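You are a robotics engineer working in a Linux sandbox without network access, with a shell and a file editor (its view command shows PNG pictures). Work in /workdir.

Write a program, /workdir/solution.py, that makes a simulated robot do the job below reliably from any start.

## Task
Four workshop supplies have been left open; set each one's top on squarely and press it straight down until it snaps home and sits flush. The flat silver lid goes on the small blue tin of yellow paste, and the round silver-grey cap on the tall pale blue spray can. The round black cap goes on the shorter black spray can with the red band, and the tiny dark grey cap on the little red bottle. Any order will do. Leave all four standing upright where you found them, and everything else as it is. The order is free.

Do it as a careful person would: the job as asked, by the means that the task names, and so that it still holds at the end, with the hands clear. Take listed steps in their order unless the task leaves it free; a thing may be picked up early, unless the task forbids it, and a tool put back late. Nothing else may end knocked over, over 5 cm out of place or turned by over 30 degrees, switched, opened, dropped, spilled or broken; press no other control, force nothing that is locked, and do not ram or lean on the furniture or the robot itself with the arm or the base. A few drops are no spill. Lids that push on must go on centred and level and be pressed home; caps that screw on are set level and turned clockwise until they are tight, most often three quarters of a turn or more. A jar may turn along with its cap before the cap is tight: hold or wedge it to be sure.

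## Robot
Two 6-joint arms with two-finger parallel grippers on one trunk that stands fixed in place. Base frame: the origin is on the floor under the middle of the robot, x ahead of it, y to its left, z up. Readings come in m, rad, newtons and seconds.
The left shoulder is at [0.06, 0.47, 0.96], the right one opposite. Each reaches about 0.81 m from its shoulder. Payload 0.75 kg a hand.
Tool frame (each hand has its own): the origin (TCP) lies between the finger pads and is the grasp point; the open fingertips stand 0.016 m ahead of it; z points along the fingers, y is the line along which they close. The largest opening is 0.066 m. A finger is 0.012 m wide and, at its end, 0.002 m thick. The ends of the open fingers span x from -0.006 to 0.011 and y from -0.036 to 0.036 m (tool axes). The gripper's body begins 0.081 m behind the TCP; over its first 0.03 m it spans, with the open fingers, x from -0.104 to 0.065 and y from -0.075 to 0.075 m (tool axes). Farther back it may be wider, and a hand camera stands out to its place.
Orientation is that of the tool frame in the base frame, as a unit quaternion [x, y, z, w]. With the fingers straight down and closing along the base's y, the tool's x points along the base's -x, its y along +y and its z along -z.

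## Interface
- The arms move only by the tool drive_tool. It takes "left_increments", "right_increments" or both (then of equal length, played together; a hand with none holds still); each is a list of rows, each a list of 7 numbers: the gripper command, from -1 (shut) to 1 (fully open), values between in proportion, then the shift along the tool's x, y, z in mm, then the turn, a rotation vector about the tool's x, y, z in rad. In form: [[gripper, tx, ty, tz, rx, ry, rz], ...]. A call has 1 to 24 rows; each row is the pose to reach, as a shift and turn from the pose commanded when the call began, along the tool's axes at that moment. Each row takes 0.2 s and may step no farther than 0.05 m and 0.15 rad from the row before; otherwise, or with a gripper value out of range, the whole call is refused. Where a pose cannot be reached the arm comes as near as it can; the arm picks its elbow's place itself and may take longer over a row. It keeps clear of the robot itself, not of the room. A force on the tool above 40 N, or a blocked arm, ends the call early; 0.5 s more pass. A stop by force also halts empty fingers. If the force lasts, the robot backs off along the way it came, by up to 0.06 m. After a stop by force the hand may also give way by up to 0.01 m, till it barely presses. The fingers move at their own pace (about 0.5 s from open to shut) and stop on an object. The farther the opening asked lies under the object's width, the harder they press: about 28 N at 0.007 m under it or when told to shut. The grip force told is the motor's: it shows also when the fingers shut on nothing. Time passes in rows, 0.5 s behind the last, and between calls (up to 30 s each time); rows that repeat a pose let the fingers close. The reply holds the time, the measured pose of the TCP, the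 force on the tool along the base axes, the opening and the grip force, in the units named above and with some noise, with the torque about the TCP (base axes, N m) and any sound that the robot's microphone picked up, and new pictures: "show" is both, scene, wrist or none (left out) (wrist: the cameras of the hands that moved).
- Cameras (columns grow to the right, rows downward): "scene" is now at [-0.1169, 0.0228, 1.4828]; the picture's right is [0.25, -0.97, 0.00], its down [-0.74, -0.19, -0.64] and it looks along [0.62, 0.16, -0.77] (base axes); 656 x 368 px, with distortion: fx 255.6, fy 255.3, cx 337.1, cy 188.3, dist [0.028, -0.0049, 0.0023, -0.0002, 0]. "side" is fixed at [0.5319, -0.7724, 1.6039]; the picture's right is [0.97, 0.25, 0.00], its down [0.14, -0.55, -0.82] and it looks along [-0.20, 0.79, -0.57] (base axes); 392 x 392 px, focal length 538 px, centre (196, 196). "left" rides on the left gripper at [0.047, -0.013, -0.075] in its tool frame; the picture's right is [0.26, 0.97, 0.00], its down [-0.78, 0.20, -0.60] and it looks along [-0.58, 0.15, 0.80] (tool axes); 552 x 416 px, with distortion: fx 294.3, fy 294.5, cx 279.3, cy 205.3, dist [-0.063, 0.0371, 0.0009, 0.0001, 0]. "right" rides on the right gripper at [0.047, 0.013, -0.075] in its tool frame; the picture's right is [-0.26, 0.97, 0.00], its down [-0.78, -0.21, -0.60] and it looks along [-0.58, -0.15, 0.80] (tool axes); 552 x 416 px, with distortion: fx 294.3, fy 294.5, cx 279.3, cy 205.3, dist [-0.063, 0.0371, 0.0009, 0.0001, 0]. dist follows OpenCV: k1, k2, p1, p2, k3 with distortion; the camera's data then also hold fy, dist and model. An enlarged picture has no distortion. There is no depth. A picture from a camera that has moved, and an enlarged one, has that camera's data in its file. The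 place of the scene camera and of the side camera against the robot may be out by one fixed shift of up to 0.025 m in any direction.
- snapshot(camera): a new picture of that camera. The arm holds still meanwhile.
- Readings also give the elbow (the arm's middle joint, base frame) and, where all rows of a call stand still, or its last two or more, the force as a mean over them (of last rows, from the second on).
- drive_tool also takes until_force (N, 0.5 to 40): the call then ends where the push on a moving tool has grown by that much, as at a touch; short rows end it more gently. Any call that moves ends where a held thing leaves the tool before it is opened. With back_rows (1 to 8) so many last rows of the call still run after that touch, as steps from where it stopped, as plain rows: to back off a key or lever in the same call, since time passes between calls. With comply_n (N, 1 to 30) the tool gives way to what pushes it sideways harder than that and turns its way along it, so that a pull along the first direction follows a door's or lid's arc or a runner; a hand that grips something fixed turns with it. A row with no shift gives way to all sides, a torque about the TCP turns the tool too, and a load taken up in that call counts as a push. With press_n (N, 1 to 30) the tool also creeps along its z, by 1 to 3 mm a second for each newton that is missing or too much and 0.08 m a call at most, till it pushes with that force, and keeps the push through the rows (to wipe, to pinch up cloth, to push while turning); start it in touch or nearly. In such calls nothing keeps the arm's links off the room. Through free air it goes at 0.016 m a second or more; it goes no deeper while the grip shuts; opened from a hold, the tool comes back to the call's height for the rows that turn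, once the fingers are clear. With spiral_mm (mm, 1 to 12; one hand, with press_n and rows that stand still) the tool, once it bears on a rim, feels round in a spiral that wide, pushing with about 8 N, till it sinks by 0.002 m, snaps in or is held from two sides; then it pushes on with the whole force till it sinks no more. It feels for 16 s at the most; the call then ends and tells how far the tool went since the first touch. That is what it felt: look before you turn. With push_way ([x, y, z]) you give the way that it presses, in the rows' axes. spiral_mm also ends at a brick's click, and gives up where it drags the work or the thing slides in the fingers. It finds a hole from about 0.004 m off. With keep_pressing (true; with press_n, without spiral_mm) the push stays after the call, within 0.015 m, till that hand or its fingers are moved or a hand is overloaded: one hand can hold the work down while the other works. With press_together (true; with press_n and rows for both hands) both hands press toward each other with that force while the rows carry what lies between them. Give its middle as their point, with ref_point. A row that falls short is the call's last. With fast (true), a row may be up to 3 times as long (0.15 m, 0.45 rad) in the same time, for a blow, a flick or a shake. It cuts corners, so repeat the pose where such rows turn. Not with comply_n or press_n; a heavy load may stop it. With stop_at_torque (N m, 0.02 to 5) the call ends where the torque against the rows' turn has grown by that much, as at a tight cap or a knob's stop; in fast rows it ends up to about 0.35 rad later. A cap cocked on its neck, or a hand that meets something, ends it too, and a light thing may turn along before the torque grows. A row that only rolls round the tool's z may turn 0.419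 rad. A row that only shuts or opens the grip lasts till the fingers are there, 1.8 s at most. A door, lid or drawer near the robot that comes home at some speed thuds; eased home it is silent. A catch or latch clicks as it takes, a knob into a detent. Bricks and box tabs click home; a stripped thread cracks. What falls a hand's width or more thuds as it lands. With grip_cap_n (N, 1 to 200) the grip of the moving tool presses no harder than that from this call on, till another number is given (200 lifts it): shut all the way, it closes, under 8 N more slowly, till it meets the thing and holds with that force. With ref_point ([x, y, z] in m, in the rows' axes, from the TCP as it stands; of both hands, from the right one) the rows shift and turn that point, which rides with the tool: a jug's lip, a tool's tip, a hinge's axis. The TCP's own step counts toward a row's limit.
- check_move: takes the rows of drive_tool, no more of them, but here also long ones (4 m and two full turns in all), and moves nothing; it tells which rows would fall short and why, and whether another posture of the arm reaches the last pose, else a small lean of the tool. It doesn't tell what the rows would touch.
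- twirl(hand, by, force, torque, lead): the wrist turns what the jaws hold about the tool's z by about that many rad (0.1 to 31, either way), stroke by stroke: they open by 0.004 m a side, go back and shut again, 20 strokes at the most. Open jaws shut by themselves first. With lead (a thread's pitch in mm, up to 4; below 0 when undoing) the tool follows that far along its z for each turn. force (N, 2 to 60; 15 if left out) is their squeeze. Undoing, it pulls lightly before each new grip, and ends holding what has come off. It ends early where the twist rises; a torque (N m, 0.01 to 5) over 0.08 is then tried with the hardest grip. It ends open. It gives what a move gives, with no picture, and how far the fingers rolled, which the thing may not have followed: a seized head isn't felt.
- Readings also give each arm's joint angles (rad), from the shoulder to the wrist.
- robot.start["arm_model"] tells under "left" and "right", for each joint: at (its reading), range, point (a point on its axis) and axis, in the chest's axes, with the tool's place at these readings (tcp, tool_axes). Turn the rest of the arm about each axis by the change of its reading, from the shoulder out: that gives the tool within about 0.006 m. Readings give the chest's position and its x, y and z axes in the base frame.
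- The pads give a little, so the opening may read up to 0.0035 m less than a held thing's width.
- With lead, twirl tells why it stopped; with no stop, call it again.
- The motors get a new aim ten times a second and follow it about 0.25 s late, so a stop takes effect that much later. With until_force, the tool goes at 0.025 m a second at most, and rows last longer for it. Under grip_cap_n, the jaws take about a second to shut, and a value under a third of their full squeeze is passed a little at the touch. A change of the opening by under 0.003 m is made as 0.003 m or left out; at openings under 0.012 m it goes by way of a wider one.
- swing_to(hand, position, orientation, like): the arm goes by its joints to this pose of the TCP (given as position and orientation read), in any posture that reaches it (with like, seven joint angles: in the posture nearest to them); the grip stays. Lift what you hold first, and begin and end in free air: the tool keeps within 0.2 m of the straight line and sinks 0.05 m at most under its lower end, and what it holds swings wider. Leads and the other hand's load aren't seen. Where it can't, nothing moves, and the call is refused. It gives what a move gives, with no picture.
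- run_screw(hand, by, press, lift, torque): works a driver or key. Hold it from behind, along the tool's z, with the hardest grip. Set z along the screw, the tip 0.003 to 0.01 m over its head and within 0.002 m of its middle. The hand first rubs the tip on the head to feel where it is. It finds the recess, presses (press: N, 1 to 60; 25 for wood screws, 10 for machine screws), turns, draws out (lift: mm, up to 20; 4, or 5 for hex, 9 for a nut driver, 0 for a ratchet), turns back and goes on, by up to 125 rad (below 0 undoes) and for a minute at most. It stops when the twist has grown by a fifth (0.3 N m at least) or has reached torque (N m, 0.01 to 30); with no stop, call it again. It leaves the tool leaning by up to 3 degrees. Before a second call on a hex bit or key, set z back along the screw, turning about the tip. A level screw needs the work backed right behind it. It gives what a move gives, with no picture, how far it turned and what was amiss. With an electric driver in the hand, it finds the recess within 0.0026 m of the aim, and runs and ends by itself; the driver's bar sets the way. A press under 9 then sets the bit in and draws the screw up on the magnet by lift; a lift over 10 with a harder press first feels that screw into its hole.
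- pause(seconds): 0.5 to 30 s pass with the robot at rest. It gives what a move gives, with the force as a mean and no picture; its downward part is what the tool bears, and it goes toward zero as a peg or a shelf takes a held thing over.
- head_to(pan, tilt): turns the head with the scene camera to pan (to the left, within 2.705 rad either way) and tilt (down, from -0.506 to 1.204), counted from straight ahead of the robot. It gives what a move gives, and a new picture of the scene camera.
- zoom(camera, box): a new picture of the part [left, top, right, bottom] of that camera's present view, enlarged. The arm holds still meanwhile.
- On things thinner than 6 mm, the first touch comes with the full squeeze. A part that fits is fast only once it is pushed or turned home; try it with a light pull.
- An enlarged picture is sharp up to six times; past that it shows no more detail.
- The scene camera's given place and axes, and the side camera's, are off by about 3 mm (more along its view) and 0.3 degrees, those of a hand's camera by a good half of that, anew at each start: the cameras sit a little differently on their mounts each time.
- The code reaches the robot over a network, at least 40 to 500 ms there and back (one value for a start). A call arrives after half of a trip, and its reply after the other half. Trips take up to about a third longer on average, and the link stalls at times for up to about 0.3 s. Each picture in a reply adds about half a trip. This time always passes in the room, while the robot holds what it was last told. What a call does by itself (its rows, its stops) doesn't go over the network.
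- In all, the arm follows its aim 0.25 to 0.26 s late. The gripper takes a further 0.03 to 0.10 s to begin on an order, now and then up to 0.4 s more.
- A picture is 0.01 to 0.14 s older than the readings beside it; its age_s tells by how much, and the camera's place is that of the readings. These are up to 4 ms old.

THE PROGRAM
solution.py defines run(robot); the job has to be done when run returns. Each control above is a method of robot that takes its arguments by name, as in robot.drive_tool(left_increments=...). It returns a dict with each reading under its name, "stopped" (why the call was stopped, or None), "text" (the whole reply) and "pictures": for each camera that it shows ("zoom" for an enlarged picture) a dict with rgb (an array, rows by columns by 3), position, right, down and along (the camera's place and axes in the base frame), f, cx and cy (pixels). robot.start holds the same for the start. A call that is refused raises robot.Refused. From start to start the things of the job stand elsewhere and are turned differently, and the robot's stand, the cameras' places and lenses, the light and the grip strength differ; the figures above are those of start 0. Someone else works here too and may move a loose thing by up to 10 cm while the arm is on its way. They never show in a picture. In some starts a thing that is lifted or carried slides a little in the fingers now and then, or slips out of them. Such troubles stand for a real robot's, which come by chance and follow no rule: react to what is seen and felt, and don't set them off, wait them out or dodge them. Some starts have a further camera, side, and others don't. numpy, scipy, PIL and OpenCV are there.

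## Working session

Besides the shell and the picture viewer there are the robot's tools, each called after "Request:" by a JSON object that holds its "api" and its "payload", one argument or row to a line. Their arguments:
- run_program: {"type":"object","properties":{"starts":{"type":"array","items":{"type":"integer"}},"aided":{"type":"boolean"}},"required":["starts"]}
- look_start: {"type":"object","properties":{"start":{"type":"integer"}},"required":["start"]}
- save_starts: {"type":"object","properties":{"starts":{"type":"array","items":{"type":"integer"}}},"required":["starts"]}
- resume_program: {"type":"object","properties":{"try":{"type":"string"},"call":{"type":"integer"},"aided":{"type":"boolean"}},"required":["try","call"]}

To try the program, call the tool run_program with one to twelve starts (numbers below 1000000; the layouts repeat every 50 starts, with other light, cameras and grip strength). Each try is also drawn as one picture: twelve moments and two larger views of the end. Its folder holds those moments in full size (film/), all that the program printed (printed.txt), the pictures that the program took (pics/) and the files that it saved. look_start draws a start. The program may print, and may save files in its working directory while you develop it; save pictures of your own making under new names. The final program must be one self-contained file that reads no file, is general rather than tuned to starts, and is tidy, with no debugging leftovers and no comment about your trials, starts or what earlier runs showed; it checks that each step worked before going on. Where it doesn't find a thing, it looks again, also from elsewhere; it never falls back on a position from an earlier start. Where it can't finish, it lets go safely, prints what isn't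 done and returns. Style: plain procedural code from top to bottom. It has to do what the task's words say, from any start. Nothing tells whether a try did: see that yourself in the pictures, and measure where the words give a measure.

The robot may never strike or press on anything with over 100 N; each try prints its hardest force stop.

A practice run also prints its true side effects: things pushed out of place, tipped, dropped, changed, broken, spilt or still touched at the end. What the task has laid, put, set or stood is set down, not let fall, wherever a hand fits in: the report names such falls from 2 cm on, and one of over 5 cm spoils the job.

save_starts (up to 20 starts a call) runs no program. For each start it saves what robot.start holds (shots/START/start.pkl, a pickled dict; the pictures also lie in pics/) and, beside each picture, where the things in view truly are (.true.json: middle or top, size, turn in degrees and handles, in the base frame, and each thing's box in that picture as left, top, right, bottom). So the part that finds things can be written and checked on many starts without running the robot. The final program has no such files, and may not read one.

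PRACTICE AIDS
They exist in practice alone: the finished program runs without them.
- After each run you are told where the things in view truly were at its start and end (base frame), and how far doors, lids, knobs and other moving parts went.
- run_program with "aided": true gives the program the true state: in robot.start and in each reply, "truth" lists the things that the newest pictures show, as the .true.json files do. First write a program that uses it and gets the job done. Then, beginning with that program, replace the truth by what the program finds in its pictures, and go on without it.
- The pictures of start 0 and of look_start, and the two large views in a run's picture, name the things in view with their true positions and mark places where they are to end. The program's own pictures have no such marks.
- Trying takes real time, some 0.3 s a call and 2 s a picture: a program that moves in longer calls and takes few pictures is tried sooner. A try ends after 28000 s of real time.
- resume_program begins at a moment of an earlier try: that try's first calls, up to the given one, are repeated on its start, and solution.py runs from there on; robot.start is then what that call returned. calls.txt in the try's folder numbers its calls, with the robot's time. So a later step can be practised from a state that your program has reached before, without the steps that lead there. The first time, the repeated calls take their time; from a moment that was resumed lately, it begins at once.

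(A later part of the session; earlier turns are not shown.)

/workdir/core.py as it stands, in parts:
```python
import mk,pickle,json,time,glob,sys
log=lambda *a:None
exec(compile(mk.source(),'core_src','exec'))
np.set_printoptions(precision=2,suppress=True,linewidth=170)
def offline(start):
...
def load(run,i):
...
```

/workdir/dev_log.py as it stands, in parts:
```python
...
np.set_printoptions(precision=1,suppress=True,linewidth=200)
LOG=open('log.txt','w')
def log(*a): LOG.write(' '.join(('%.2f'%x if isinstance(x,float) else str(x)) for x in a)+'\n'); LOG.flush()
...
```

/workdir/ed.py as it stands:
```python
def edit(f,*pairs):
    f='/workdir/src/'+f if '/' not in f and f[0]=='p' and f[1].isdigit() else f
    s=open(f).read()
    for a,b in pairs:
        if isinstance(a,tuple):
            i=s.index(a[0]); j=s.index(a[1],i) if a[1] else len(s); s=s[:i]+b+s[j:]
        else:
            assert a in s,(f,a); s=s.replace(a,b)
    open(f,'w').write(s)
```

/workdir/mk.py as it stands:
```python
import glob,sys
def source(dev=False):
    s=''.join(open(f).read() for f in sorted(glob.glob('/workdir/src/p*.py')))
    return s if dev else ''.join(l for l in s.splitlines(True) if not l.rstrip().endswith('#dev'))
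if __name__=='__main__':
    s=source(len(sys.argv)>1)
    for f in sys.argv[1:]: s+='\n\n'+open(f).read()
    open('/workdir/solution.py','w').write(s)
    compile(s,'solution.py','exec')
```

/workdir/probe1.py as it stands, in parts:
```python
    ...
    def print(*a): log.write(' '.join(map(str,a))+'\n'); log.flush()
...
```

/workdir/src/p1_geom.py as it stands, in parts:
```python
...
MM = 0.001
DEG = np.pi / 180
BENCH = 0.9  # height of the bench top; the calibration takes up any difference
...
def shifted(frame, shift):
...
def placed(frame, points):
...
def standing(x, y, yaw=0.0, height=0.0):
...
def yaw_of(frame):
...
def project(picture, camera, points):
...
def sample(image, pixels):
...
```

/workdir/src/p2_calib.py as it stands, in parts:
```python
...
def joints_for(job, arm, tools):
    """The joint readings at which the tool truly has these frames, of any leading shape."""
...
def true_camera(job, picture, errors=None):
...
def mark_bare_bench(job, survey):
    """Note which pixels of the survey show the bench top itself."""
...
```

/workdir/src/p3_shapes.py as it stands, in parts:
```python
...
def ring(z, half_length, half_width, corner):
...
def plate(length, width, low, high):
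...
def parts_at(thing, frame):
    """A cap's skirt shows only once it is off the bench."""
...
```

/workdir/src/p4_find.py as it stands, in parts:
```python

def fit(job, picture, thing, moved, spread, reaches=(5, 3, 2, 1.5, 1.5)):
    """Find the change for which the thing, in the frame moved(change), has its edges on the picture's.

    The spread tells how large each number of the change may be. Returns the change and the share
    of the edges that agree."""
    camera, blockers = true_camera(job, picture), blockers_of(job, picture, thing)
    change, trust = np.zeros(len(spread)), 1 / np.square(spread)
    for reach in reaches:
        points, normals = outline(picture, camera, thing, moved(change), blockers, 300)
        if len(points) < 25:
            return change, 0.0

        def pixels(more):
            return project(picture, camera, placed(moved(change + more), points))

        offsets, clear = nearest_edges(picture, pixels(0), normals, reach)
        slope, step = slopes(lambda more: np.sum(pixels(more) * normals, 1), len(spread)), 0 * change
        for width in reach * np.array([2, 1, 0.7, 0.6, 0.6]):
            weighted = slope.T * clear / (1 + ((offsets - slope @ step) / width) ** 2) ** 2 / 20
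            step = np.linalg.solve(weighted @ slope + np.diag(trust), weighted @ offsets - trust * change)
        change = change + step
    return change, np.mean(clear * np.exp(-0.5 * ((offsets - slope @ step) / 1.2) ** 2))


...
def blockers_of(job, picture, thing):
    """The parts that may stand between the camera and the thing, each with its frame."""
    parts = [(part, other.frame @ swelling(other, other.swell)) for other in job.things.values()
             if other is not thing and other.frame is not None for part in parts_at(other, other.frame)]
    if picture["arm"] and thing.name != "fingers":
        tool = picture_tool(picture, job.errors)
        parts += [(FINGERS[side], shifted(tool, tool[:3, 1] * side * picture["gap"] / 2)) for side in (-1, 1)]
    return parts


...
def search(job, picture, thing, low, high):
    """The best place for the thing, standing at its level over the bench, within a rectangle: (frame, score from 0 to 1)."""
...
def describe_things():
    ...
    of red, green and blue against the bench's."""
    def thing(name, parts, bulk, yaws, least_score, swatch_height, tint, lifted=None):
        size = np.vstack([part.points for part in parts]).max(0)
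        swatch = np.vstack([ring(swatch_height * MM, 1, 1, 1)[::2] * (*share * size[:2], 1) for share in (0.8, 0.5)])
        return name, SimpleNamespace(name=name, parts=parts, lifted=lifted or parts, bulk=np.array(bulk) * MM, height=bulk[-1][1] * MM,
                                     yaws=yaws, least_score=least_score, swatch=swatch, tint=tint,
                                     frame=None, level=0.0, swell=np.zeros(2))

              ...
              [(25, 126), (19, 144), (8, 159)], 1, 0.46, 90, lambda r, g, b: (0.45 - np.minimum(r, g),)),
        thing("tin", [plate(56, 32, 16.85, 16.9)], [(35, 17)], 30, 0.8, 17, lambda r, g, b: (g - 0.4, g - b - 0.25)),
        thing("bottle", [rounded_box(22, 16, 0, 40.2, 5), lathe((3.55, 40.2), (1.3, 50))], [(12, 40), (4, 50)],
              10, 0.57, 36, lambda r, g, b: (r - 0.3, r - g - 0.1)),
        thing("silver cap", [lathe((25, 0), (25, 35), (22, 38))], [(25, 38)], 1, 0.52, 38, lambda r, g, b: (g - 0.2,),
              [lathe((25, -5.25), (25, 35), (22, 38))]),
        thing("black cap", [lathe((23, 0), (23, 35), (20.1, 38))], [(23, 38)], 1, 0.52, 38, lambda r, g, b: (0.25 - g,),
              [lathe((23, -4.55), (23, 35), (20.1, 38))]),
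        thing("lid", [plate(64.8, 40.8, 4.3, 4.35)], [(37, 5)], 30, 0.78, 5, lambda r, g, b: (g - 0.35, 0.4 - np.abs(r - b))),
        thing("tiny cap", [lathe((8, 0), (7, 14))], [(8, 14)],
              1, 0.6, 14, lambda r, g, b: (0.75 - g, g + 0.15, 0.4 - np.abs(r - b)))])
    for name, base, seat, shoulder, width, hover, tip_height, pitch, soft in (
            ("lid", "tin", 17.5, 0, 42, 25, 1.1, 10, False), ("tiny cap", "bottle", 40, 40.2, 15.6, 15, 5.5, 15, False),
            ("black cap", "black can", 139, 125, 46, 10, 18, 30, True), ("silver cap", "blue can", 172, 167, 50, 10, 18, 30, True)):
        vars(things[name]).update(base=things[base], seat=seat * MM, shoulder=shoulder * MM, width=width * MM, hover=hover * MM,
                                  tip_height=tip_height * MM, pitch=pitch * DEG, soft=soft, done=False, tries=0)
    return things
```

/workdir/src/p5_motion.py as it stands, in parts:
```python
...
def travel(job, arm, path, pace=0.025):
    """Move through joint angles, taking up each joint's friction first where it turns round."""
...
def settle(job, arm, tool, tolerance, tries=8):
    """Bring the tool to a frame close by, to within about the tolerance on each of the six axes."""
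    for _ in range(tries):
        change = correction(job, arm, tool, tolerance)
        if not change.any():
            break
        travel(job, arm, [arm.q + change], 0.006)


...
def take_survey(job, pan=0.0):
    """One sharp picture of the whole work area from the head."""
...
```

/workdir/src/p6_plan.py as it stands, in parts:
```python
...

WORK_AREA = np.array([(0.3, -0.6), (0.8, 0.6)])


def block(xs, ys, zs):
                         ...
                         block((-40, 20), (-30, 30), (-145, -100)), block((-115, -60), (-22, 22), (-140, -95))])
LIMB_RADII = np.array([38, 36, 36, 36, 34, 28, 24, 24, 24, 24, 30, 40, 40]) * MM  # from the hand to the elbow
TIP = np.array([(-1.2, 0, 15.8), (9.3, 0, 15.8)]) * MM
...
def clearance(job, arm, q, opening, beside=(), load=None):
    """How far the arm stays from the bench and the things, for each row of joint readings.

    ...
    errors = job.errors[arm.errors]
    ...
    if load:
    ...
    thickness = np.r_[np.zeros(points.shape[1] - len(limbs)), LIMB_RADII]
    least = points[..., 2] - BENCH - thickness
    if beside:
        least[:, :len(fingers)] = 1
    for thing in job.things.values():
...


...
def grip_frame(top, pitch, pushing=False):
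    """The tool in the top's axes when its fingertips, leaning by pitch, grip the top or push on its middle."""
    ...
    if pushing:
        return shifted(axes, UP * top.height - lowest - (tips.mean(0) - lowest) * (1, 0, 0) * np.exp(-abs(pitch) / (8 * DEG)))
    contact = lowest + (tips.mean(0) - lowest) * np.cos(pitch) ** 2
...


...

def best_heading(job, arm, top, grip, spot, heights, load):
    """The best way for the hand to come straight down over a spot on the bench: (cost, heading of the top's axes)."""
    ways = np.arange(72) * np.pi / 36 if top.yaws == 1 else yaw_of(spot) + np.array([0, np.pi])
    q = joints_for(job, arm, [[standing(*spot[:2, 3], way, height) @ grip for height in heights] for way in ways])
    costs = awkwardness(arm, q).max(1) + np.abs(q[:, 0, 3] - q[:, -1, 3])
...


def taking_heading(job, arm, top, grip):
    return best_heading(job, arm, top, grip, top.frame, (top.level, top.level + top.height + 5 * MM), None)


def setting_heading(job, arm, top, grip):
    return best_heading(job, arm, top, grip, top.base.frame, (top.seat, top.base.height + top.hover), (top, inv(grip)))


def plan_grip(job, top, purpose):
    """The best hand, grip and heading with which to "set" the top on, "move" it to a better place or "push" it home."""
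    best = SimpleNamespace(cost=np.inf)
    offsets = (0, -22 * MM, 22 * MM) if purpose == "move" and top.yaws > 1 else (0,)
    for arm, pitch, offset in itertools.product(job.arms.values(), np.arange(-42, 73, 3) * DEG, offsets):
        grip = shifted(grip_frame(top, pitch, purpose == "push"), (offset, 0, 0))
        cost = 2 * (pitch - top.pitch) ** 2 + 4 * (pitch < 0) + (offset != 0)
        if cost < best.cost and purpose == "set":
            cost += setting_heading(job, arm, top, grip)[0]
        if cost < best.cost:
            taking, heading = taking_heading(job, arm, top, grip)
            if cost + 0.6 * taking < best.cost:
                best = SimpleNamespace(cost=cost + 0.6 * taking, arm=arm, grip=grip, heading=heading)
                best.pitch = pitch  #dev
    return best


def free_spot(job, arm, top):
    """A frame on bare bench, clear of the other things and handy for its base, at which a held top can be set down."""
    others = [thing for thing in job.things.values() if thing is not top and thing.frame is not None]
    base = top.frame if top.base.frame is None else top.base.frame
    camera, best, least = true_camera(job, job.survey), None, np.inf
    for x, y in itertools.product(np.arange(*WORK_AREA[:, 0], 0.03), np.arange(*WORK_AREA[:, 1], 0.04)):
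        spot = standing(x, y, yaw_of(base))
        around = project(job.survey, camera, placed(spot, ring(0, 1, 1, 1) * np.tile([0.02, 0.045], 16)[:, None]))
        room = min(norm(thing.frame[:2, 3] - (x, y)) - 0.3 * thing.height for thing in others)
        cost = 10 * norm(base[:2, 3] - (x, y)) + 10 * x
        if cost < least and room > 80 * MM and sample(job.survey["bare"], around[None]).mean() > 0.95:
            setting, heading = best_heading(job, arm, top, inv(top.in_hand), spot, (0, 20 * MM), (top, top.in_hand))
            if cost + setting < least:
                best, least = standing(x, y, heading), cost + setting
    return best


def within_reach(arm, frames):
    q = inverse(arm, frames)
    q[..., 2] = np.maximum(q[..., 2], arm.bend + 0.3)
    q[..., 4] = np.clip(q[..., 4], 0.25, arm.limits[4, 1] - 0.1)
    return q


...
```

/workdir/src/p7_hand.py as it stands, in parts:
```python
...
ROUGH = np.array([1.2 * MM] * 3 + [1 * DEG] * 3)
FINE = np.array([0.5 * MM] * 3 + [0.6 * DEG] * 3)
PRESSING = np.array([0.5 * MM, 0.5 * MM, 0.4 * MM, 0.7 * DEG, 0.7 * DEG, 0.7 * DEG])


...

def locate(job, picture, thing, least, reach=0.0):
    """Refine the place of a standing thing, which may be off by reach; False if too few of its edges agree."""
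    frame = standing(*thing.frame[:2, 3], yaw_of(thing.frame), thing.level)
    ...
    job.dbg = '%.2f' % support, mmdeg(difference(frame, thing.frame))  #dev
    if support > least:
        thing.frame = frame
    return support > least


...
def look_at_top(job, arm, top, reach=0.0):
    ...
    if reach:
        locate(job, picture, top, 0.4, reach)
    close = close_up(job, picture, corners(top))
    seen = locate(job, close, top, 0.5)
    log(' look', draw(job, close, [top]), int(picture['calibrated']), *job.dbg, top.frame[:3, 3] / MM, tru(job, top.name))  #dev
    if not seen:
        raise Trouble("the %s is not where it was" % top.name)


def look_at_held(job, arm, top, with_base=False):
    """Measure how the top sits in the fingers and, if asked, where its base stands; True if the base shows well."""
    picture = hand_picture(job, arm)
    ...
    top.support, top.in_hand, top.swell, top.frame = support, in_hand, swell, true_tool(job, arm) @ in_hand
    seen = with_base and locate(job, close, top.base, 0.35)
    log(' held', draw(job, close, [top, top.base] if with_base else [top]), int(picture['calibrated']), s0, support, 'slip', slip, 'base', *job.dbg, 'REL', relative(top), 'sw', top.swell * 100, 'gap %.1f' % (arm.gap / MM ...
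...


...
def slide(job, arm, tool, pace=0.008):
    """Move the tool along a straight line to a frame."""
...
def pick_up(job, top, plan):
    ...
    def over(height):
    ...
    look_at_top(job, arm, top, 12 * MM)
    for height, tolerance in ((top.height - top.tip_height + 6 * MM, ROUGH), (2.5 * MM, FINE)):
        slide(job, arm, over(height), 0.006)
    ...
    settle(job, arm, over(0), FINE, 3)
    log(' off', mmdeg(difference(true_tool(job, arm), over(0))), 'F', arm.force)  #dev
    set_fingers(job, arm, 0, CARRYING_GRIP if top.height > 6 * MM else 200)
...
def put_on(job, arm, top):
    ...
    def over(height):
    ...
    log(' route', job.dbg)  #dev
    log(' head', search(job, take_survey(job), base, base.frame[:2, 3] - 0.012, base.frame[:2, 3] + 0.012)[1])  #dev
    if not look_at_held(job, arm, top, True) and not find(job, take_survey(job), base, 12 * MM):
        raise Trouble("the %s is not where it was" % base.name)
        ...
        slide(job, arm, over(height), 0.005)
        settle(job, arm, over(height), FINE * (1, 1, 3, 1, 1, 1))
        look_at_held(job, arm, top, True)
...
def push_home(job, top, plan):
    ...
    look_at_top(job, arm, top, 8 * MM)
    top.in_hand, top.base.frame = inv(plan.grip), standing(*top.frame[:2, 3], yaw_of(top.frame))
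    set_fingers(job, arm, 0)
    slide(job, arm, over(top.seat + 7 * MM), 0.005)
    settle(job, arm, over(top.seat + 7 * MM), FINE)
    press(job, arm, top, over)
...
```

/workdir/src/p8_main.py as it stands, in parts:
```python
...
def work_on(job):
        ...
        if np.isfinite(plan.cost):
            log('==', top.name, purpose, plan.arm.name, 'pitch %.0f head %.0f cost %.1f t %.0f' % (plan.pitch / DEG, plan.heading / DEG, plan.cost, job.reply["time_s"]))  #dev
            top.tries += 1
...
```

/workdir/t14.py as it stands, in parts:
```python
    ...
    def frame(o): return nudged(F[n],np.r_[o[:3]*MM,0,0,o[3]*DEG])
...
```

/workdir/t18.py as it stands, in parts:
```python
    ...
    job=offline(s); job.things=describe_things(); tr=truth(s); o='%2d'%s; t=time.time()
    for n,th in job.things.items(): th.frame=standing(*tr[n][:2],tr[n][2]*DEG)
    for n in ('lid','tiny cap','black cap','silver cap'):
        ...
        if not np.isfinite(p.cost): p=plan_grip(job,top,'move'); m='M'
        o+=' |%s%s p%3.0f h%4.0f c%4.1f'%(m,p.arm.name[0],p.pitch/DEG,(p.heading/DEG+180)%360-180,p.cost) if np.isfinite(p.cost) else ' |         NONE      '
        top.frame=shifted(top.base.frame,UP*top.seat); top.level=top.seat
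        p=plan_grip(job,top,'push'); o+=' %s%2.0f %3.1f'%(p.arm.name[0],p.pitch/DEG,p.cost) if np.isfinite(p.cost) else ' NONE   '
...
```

View /workdir/v/a.png

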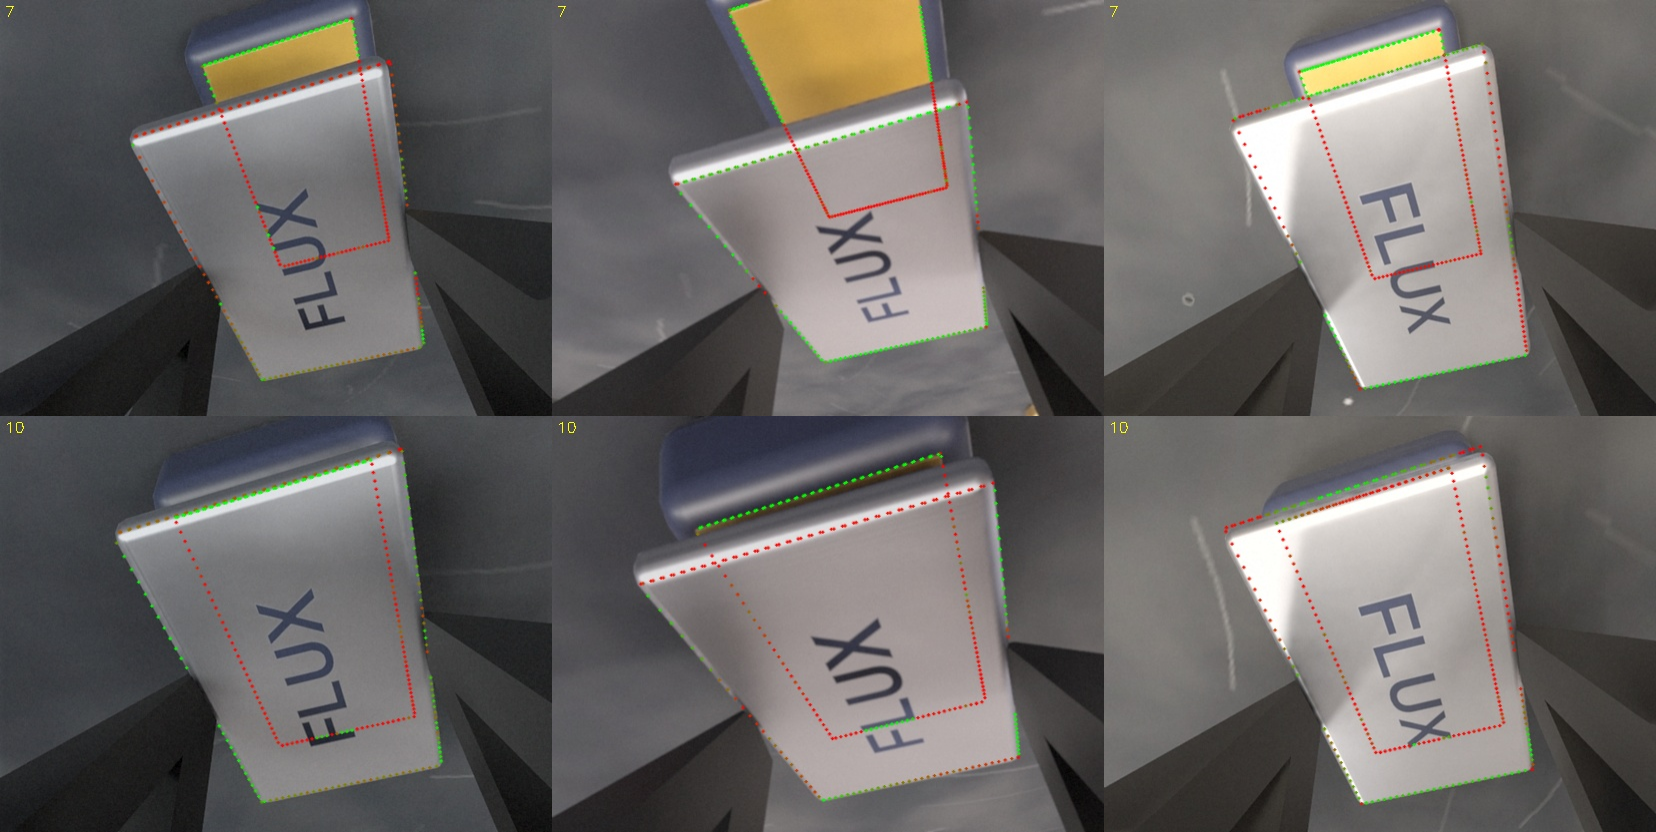

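```bash
cd /workdir && python - <<'E'
from ed import edit
edit('p4_find.py',
('for part in parts_at(other, other.frame)]','for part in other.cover or parts_at(other, other.frame)]'),
('swatch_height, tint, lifted=None):','swatch_height, tint, lifted=None, cover=None):'),
('lifted=lifted or parts, bulk','lifted=lifted or parts, cover=cover, bulk'),
('0.4 - np.abs(r - b))),\n        thing("tiny','0.4 - np.abs(r - b)),\n              cover=[plate(67, 43, -0.5, 5)]),\n        thing("tiny'),
('reaches=(5, 3, 2, 1.5, 1.5)','reaches=(8, 5, 3, 2, 1.5, 1.5)'))
edit('p6_plan.py',
('[38, 36, 36, 36, 34, 28, 24, 24, 24, 24, 30, 40, 40]','[32, 30, 30, 30, 28, 24, 20, 20, 20, 20, 28, 38, 38]'),
('''    least = points[..., 2] - BENCH - thickness
''','''    least = points[..., 2] - BENCH - np.interp(points[..., 0], *CLUTTER) - thickness
'''),
('WORK_AREA = np.array([(0.3, -0.6), (0.8, 0.6)])\n','WORK_AREA = np.array([(0.3, -0.6), (0.8, 0.6)])\nCLUTTER = (0.63, 0.66, 0.76, 0.86), (0, 0.035, 0.045, 0.45)  # how high other things rise toward the back of the bench\n'),
(('def best_heading(','    q = joints_for(job, arm, [[standing'),'''def best_heading(job, arm, top, grip, spot, heights, load, any_way=False):
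    """The best way for the hand to come straight down over a spot on the bench: (cost, heading of the top's axes)."""
    ways = np.arange(72) * np.pi / 36 if any_way or top.yaws == 1 else yaw_of(spot) + np.array([0, np.pi])
'''),
(('def taking_heading(','def setting_heading('),''),
(('def plan_grip(','def within_reach('),'''def plan_grip(job, top, purpose):
    """The best hand, grip and heading with which to "set" the top on, "move" it to a better place or "push" it home."""
    best, pushing = SimpleNamespace(cost=np.inf), purpose == "push"
    offsets = np.array([0, -12, 12, -24, 24]) * MM if top.yaws > 1 and not pushing else [0]
    for offset, arm, pitch in itertools.product(offsets, job.arms.values(), np.arange(-42, 73, 3) * DEG):
        grip = shifted(grip_frame(top, pitch, pushing), (offset, 0, 0))
        cost = 2 * (pitch - top.pitch) ** 2 + 2 * (pitch < 0) + abs(offset) / (8 * MM)
        if cost < best.cost and purpose == "set":
            cost += setting_heading(job, arm, top, grip)[0]
        if cost < best.cost:
            taking, heading = best_heading(job, arm, top, grip, top.frame, (top.level, top.level + top.height + 5 * MM), None, pushing)
            if cost + 0.6 * taking < best.cost:
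                best = SimpleNamespace(cost=cost + 0.6 * taking, arm=arm, grip=grip, heading=heading)
                best.pitch, best.offset = pitch, offset  #dev
    return best


def free_spot(job, arm, top):
    """A frame on bare bench at which a held top can be set down, and from which it is best taken to its base."""
    others = [thing for thing in job.things.values() if thing is not top and thing.frame is not None]
    near, held_at = top.frame if top.base.frame is None else top.base.frame, top.frame
    camera, spots = true_camera(job, job.survey), []
    for x, y in itertools.product(np.arange(WORK_AREA[0, 0], 0.55, 0.025), np.arange(*WORK_AREA[:, 1], 0.04)):
        around = project(job.survey, camera, placed(standing(x, y), ring(0, 1, 1, 1) * np.tile([0.02, 0.04], 16)[:, None]))
        if (sample(job.survey["bare"], around[None]).mean() > 0.95
                and all(norm(thing.frame[:2, 3] - (x, y)) > thing.bulk[0, 0] + 50 * MM for thing in others)):
            cost, heading = best_heading(job, arm, top, inv(top.in_hand), standing(x, y), (0, 20 * MM), (top, top.in_hand), True)
            spots.append((cost + 10 * norm(near[:2, 3] - (x, y)), standing(x, y, heading)))
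    best, least = None, np.inf
    for cost, top.frame in sorted(spots, key=lambda spot: spot[0])[:25]:
        if cost < least:
            cost += 0 if top.base.frame is None else min(plan_grip(job, top, "set").cost, 50)
            if cost < least:
                best, least = top.frame, cost
    top.frame = held_at
    return best


'''))
edit('p7_hand.py',
('''def locate(job, picture, thing, least, reach=0.0):
    """Refine the place of a standing thing, which may be off by reach; False if too few of its edges agree."""''',
'''def locate(job, picture, thing, reach=0.0):
    """Refine the place of a standing thing, which may be off by reach; returns the share of edges that agree."""'''),
('''    if support > least:
        thing.frame = frame
    return support > least''','''    if support > 0.4:
        thing.frame = frame
    return support'''),
('locate(job, picture, top, 0.4, reach)','locate(job, picture, top, reach)'),
('seen = locate(job, close, top, 0.5)','support = locate(job, close, top)'),
('    if not seen:\n','    if support < 0.5:\n'),
('''def look_at_held(job, arm, top, with_base=False):
    """Measure how the top sits in the fingers and, if asked, where its base stands; True if the base shows well."""''',
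'''def look_at_held(job, arm, top, with_base=False, reach=0.0):
    """Measure how the top sits in the fingers and, if asked, where its base stands; returns how well the base shows."""'''),
('seen = with_base and locate(job, close, top.base, 0.35)','seen = locate(job, close, top.base, reach) if with_base else 0.0'),
('''    log(' head', search(job, take_survey(job), base, base.frame[:2, 3] - 0.012, base.frame[:2, 3] + 0.012)[1])  #dev
    if not look_at_held(job, arm, top, True) and not''','''    if look_at_held(job, arm, top, True, 4 * MM) < 0.65 and not'''),
(('    for height, tolerance in ((top.height',"    log(' off'"),'''    for height in (top.height - top.tip_height + 7 * MM, 4.5 * MM):
        slide(job, arm, over(height), 0.006)
        settle(job, arm, over(height), CENTRING)
        look_at_top(job, arm, top)
    settle(job, arm, over(2 * MM), CENTRING, 3)
    settle(job, arm, over(0), LOWERING, 3)
'''),
('''FINE = np.array([0.5 * MM] * 3 + [0.6 * DEG] * 3)
PRESSING = np.array([0.5 * MM, 0.5 * MM, 0.4 * MM, 0.7 * DEG, 0.7 * DEG, 0.7 * DEG])
''','''CENTRING = np.array([0.5 * MM, 0.5 * MM, 1.2 * MM] + [0.6 * DEG] * 3)
LOWERING = np.array([1.2 * MM, 1.2 * MM, 0.4 * MM] + [1.2 * DEG] * 3)
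PRESSING = np.array([0.5 * MM, 0.5 * MM, 0.4 * MM] + [0.7 * DEG] * 3)
'''),('FINE * (1, 1, 3, 1, 1, 1)','CENTRING'),('top.seat + 7 * MM), FINE)','top.seat + 7 * MM), CENTRING)'),
('''    top.in_hand, top.base.frame = inv(plan.grip), standing(*top.frame[:2, 3], yaw_of(top.frame))
''','''    top.in_hand, top.base.frame = inv(plan.grip), standing(*top.frame[:2, 3], yaw_of(top.frame))
'''))
edit('p8_main.py',("'pitch %.0f head %.0f cost %.1f t %.0f' % (plan.pitch / DEG,","'pitch %.0f off %.0f head %.0f cost %.1f t %.0f' % (plan.pitch / DEG, plan.offset / MM,"))
edit('p5_motion.py',('''        travel(job, arm, [arm.q + change], 0.006)
''','''        q0, w0, l0 = arm.q, arm.way, arm.aim - arm.q  #dev
        travel(job, arm, [arm.q + change], 0.006)
        MOVES.write(' '.join('%.5f' % x for x in np.r_[arm.name == 'left', q0, w0, l0, change, arm.q - q0, arm.aim - arm.q]) + '\\n'); MOVES.flush()  #dev
'''))
edit('/workdir/dev_log.py',("LOG=open('log.txt','w')","LOG=open('log.txt','w'); MOVES=open('moves.txt','w')"))
edit('/workdir/t18.py',("o+=' |%s%s p%3.0f h%4.0f c%4.1f'%(m,p.arm.name[0],p.pitch/DEG,","o+=' |%s%s%s p%3.0f h%4.0f c%4.1f'%(m,p.arm.name[0],'%3.0f'%(p.offset/MM) if top.yaws>1 else '',p.pitch/DEG,"),
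("        top.frame=shifted(top.base","        if m=='M' and np.isfinite(p.cost):\n            top.in_hand=inv(p.grip); top.frame=free_spot(job,p.arm,top) if hasattr(job,'survey') else top.frame; p=plan_grip(job,top,'set'); print('relay',top.frame[:2,3],yaw_of(top.frame)/DEG,p.arm.name,p.pitch/DEG,p.cost)\n        top.frame=shifted(top.base"),
("    for n,th in job.things.items(): th.frame=standing","    if s==5: j5,job.survey,_=load('016_start5',1); job.errors[:6]=j5.errors[:6]; job.survey['covered']=np.ones(job.survey['rgb'].shape[:2],bool); mark_bare_bench(job,job.survey)\n    for n,th in job.things.items(): th.frame=standing"))
E
python t18.py 0 2 5 7 9 11 17 20 22 23 24 25 28
cat > t28.py <<'E'
import mk
from core import *
exec(compile(mk.source(True),'core_src','exec'))
for s in (1,2,6):
  for i in (7,8,9,10,11,19,31,43):
    job,p,r=load('016_start%d'%s,i); top=job.things[r['names'][0]]; base=top.base; f=base.frame
    a=locate(job,p,base,4*MM if i in(7,19,31,43) else 0); o='%d %d %s %.2f %s |'%(s,i,base.name,a,job.dbg[1][[0,1,2,5]])
    if i in (7,19,31,43):
      w=[]
      for k in range(24): base.frame=shifted(f,np.r_[np.cos(k*2.4),np.sin(k*2.4),0]*(12+k*2)*MM); w.append(locate(job,p,base,4*MM))
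      o+=' wrong %s'%np.sort(w)[-4:]
    print(o)
E
python t28.py
```

```text
 0 | r  0 p 33 h  90 c 0.5 r18 0.0 | l p 15 h -30 c 0.0 l15 0.0 | l p 30 h -40 c 0.0 l30 0.0 | l p 51 h  30 c 0.3 l54 0.4 3.3
 2 | r  0 p 30 h  90 c 0.4 r12 0.0 | l p 15 h -10 c 2.6 l15 1.5 | l p 30 h -25 c 0.0 l30 0.0 | l p 39 h  50 c 0.1 l42 0.1 3.2
 5 | r-24 p 54 h  90 c 9.4 r18 0.0 | l p 15 h -20 c 0.0 l15 0.0 | l p 30 h -35 c 0.0 l33 0.0 | r p 42 h  50 c 0.1 r48 0.2 4.0
 7 | r  0 p 27 h  90 c 0.4 r15 0.1 | l p 30 h -45 c 0.1 l30 0.2 | r p 60 h -20 c 3.4 r69 1.4 | r p 45 h -50 c 0.2 r48 0.2 1.8
 9 | r  0 p 24 h -90 c 6.1 r24 0.5 | l p 18 h -40 c 0.0 l15 0.0 | l p 33 h -45 c 0.0 l39 0.0 | r p 30 h  50 c 0.0 r30 0.0 3.1
11 | r  0 p 45 h  90 c 1.6 r21 0.1 | l p 15 h -40 c 0.0 l15 0.0 | l p 39 h-135 c 0.1 l45 0.1 | l p 57 h-115 c 1.1 l63 0.8 2.6
17 | r  0 p 42 h  90 c 2.4 r24 0.1 | l p 15 h -35 c 0.0 l15 0.0 | l p 45 h  30 c 0.2 l48 0.2 | r p 60 h 115 c 1.4 r66 1.0 1.9
20 | r-12 p 45 h  90 c 3.3 r42 0.6 | l p 15 h 120 c 0.0 l15 0.0 | l p 54 h-115 c 0.5 l57 0.6 | r p 69 h 100 c 3.0 r72 1.3 2.4
22 | r 24 p 48 h  90 c 7.9 r18 0.0 | l p 15 h -35 c 0.0 l15 0.0 | l p 39 h  40 c 0.1 l45 0.1 | r p 60 h -20 c 1.6 r66 1.0 2.6
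23 | r  0 p  9 h -90 c 0.0 r 9 0.0 | l p 15 h -50 c 0.0 l15 0.0 | r p 48 h -30 c 2.3 r51 1.0 | r p 30 h  40 c 0.0 r36 0.0 3.3
24 | r  0 p 15 h  90 c 0.0 r 9 0.0 | l p 39 h-120 c 0.4 l39 0.4 | l p 48 h  30 c 0.3 l51 0.3 | r p 69 h  -5 c 2.8 r72 1.3 1.6
25 | r  0 p 15 h  90 c 0.0 r15 0.0 | l p 15 h -30 c 0.0 l15 0.0 | l p 36 h-130 c 0.1 l42 0.1 | l p 63 h-115 c 2.6 l69 1.2 2.6
28 | r  0 p 33 h -90 c 1.8 r 9 0.0 | l p 27 h -90 c 0.3 l15 0.0 | l p 36 h  10 c 0.1 l39 0.1 | r p 57 h -40 c 0.7 r63 0.7 3.0Traceback (most recent call last):
  File "/workdir/t28.py", line 7, in <module>
    a=locate(job,p,base,4*MM if i in(7,19,31,43) else 0); o='%d %d %s %.2f %s |'%(s,i,base.name,a,job.dbg[1][[0,1,2,5]])
  File "core_src", line 1012, in locate
NameError: name 'mmdeg' is not defined
```

```bash
cd /workdir && python - <<'E'
from ed import edit
edit('/workdir/core.py',("log=lambda *a:None\n","log=lambda *a:None\nmmdeg=lambda d:np.r_[d[:3]/MM,d[3:]/DEG]\n"))
E
python t28.py
```

```text
1 7 tin 0.98 [ 0.01  0.01 -0.07  0.02] | wrong [0.37 0.37 0.44 0.48]
1 8 tin 0.97 [-0.    0.   -0.    0.01] |
1 9 tin 0.00 [ 0.    0.    0.34 -0.  ] |
1 10 tin 0.00 [ 0.    0.   -0.34  0.  ] |
1 11 tin 0.00 [0.   0.   0.03 0.  ] |
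1 19 bottle 0.83 [ 0.04 -0.01 -0.05  0.68] | wrong [0.25 0.26 0.27 0.29]
1 31 black can 0.80 [-0.03  0.    0.01  0.  ] | wrong [0.18 0.19 0.19 0.22]
1 43 blue can 0.47 [-0.17  0.02  0.07 -0.  ] | wrong [0.23 0.25 0.27 0.3 ]
2 7 tin 0.97 [ 0.02 -0.01  0.   -0.07] | wrong [0.46 0.58 0.62 0.97]
2 8 tin 0.98 [-0.01  0.02 -0.    0.05] |
2 9 tin 0.98 [ 0.03 -0.01 -0.04 -0.02] |
2 10 tin 0.98 [ 0.04 -0.   -0.05  0.01] |
2 11 tin 0.98 [ 0.23 -0.02 -0.32 -0.03] |
2 19 bottle 0.81 [-0.05 -0.    0.02  0.66] | wrong [0.26 0.26 0.3  0.31]
2 31 black can 0.70 [-0.05 -0.01  0.02  0.  ] | wrong [0.22 0.22 0.23 0.24]
2 43 blue can 0.54 [-0.25 -0.06 -0.01 -0.  ] | wrong [0.27 0.29 0.31 0.35]
6 7 tin 0.96 [-0.01 -0.01 -0.02 -0.03] | wrong [0.4  0.44 0.46 0.61]
6 8 tin 0.00 [ 0.   0.   0.3 -0. ] |
6 9 tin 0.00 [ 0.    0.   -0.05  0.  ] |
6 10 tin 0.00 [ 0.    0.   -0.05  0.  ] |
6 11 tin 0.00 [ 0.    0.   -0.04 -0.  ] |
6 19 bottle 0.81 [-0.01 -0.03 -0.   -0.38] | wrong [0.23 0.24 0.24 0.27]
6 31 black can 0.85 [-0.03  0.01  0.01  0.  ] | wrong [0.18 0.2  0.26 0.31]
6 43 blue can 0.71 [-0.26  0.18  0.12  0.  ] | wrong [0.24 0.25 0.34 0.39]
```

```bash
cd /workdir && python - <<'E'
from ed import edit
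edit('p6_plan.py',('np.arange(-42, 73, 3) * DEG','np.arange(6, 73, 3) * DEG'),(' + 2 * (pitch < 0)',''),('np.exp(-abs(pitch) / (8 * DEG))','np.exp(-pitch / (8 * DEG))'))
edit('p4_find.py',('42, 25, 1.1, 10, False','42, 28, 1.1, 15, False'))
E
python t18.py 5 9 20 22 28; python mk.py dev_log.py
```

```text
 5 | r-24 p 54 h  90 c 9.3 r18 0.0 | l p 15 h -20 c 0.0 l15 0.0 | l p 30 h -35 c 0.0 l33 0.0 | r p 42 h  50 c 0.1 r48 0.2 1.8
 9 | r  0 p 24 h -90 c 6.2 r39 0.4 | l p 18 h -40 c 0.0 l15 0.0 | l p 33 h -45 c 0.0 l39 0.0 | r p 30 h  50 c 0.0 r30 0.0 1.3
20 | r-12 p 45 h  90 c 3.2 r42 0.5 | l p 15 h 120 c 0.0 l15 0.0 | l p 54 h-115 c 0.5 l57 0.6 | r p 69 h 100 c 3.0 r72 1.3 1.0
22 | r 24 p 51 h  90 c 8.0 r18 0.0 | l p 15 h -35 c 0.0 l15 0.0 | l p 39 h  40 c 0.1 l45 0.1 | r p 60 h -20 c 1.6 r66 1.0 1.0
28 | r  0 p 33 h -90 c 1.6 r15 0.0 | l p 27 h -90 c 0.3 l15 0.0 | l p 36 h  10 c 0.1 l39 0.1 | r p 57 h -40 c 0.7 r63 0.7 1.3
```

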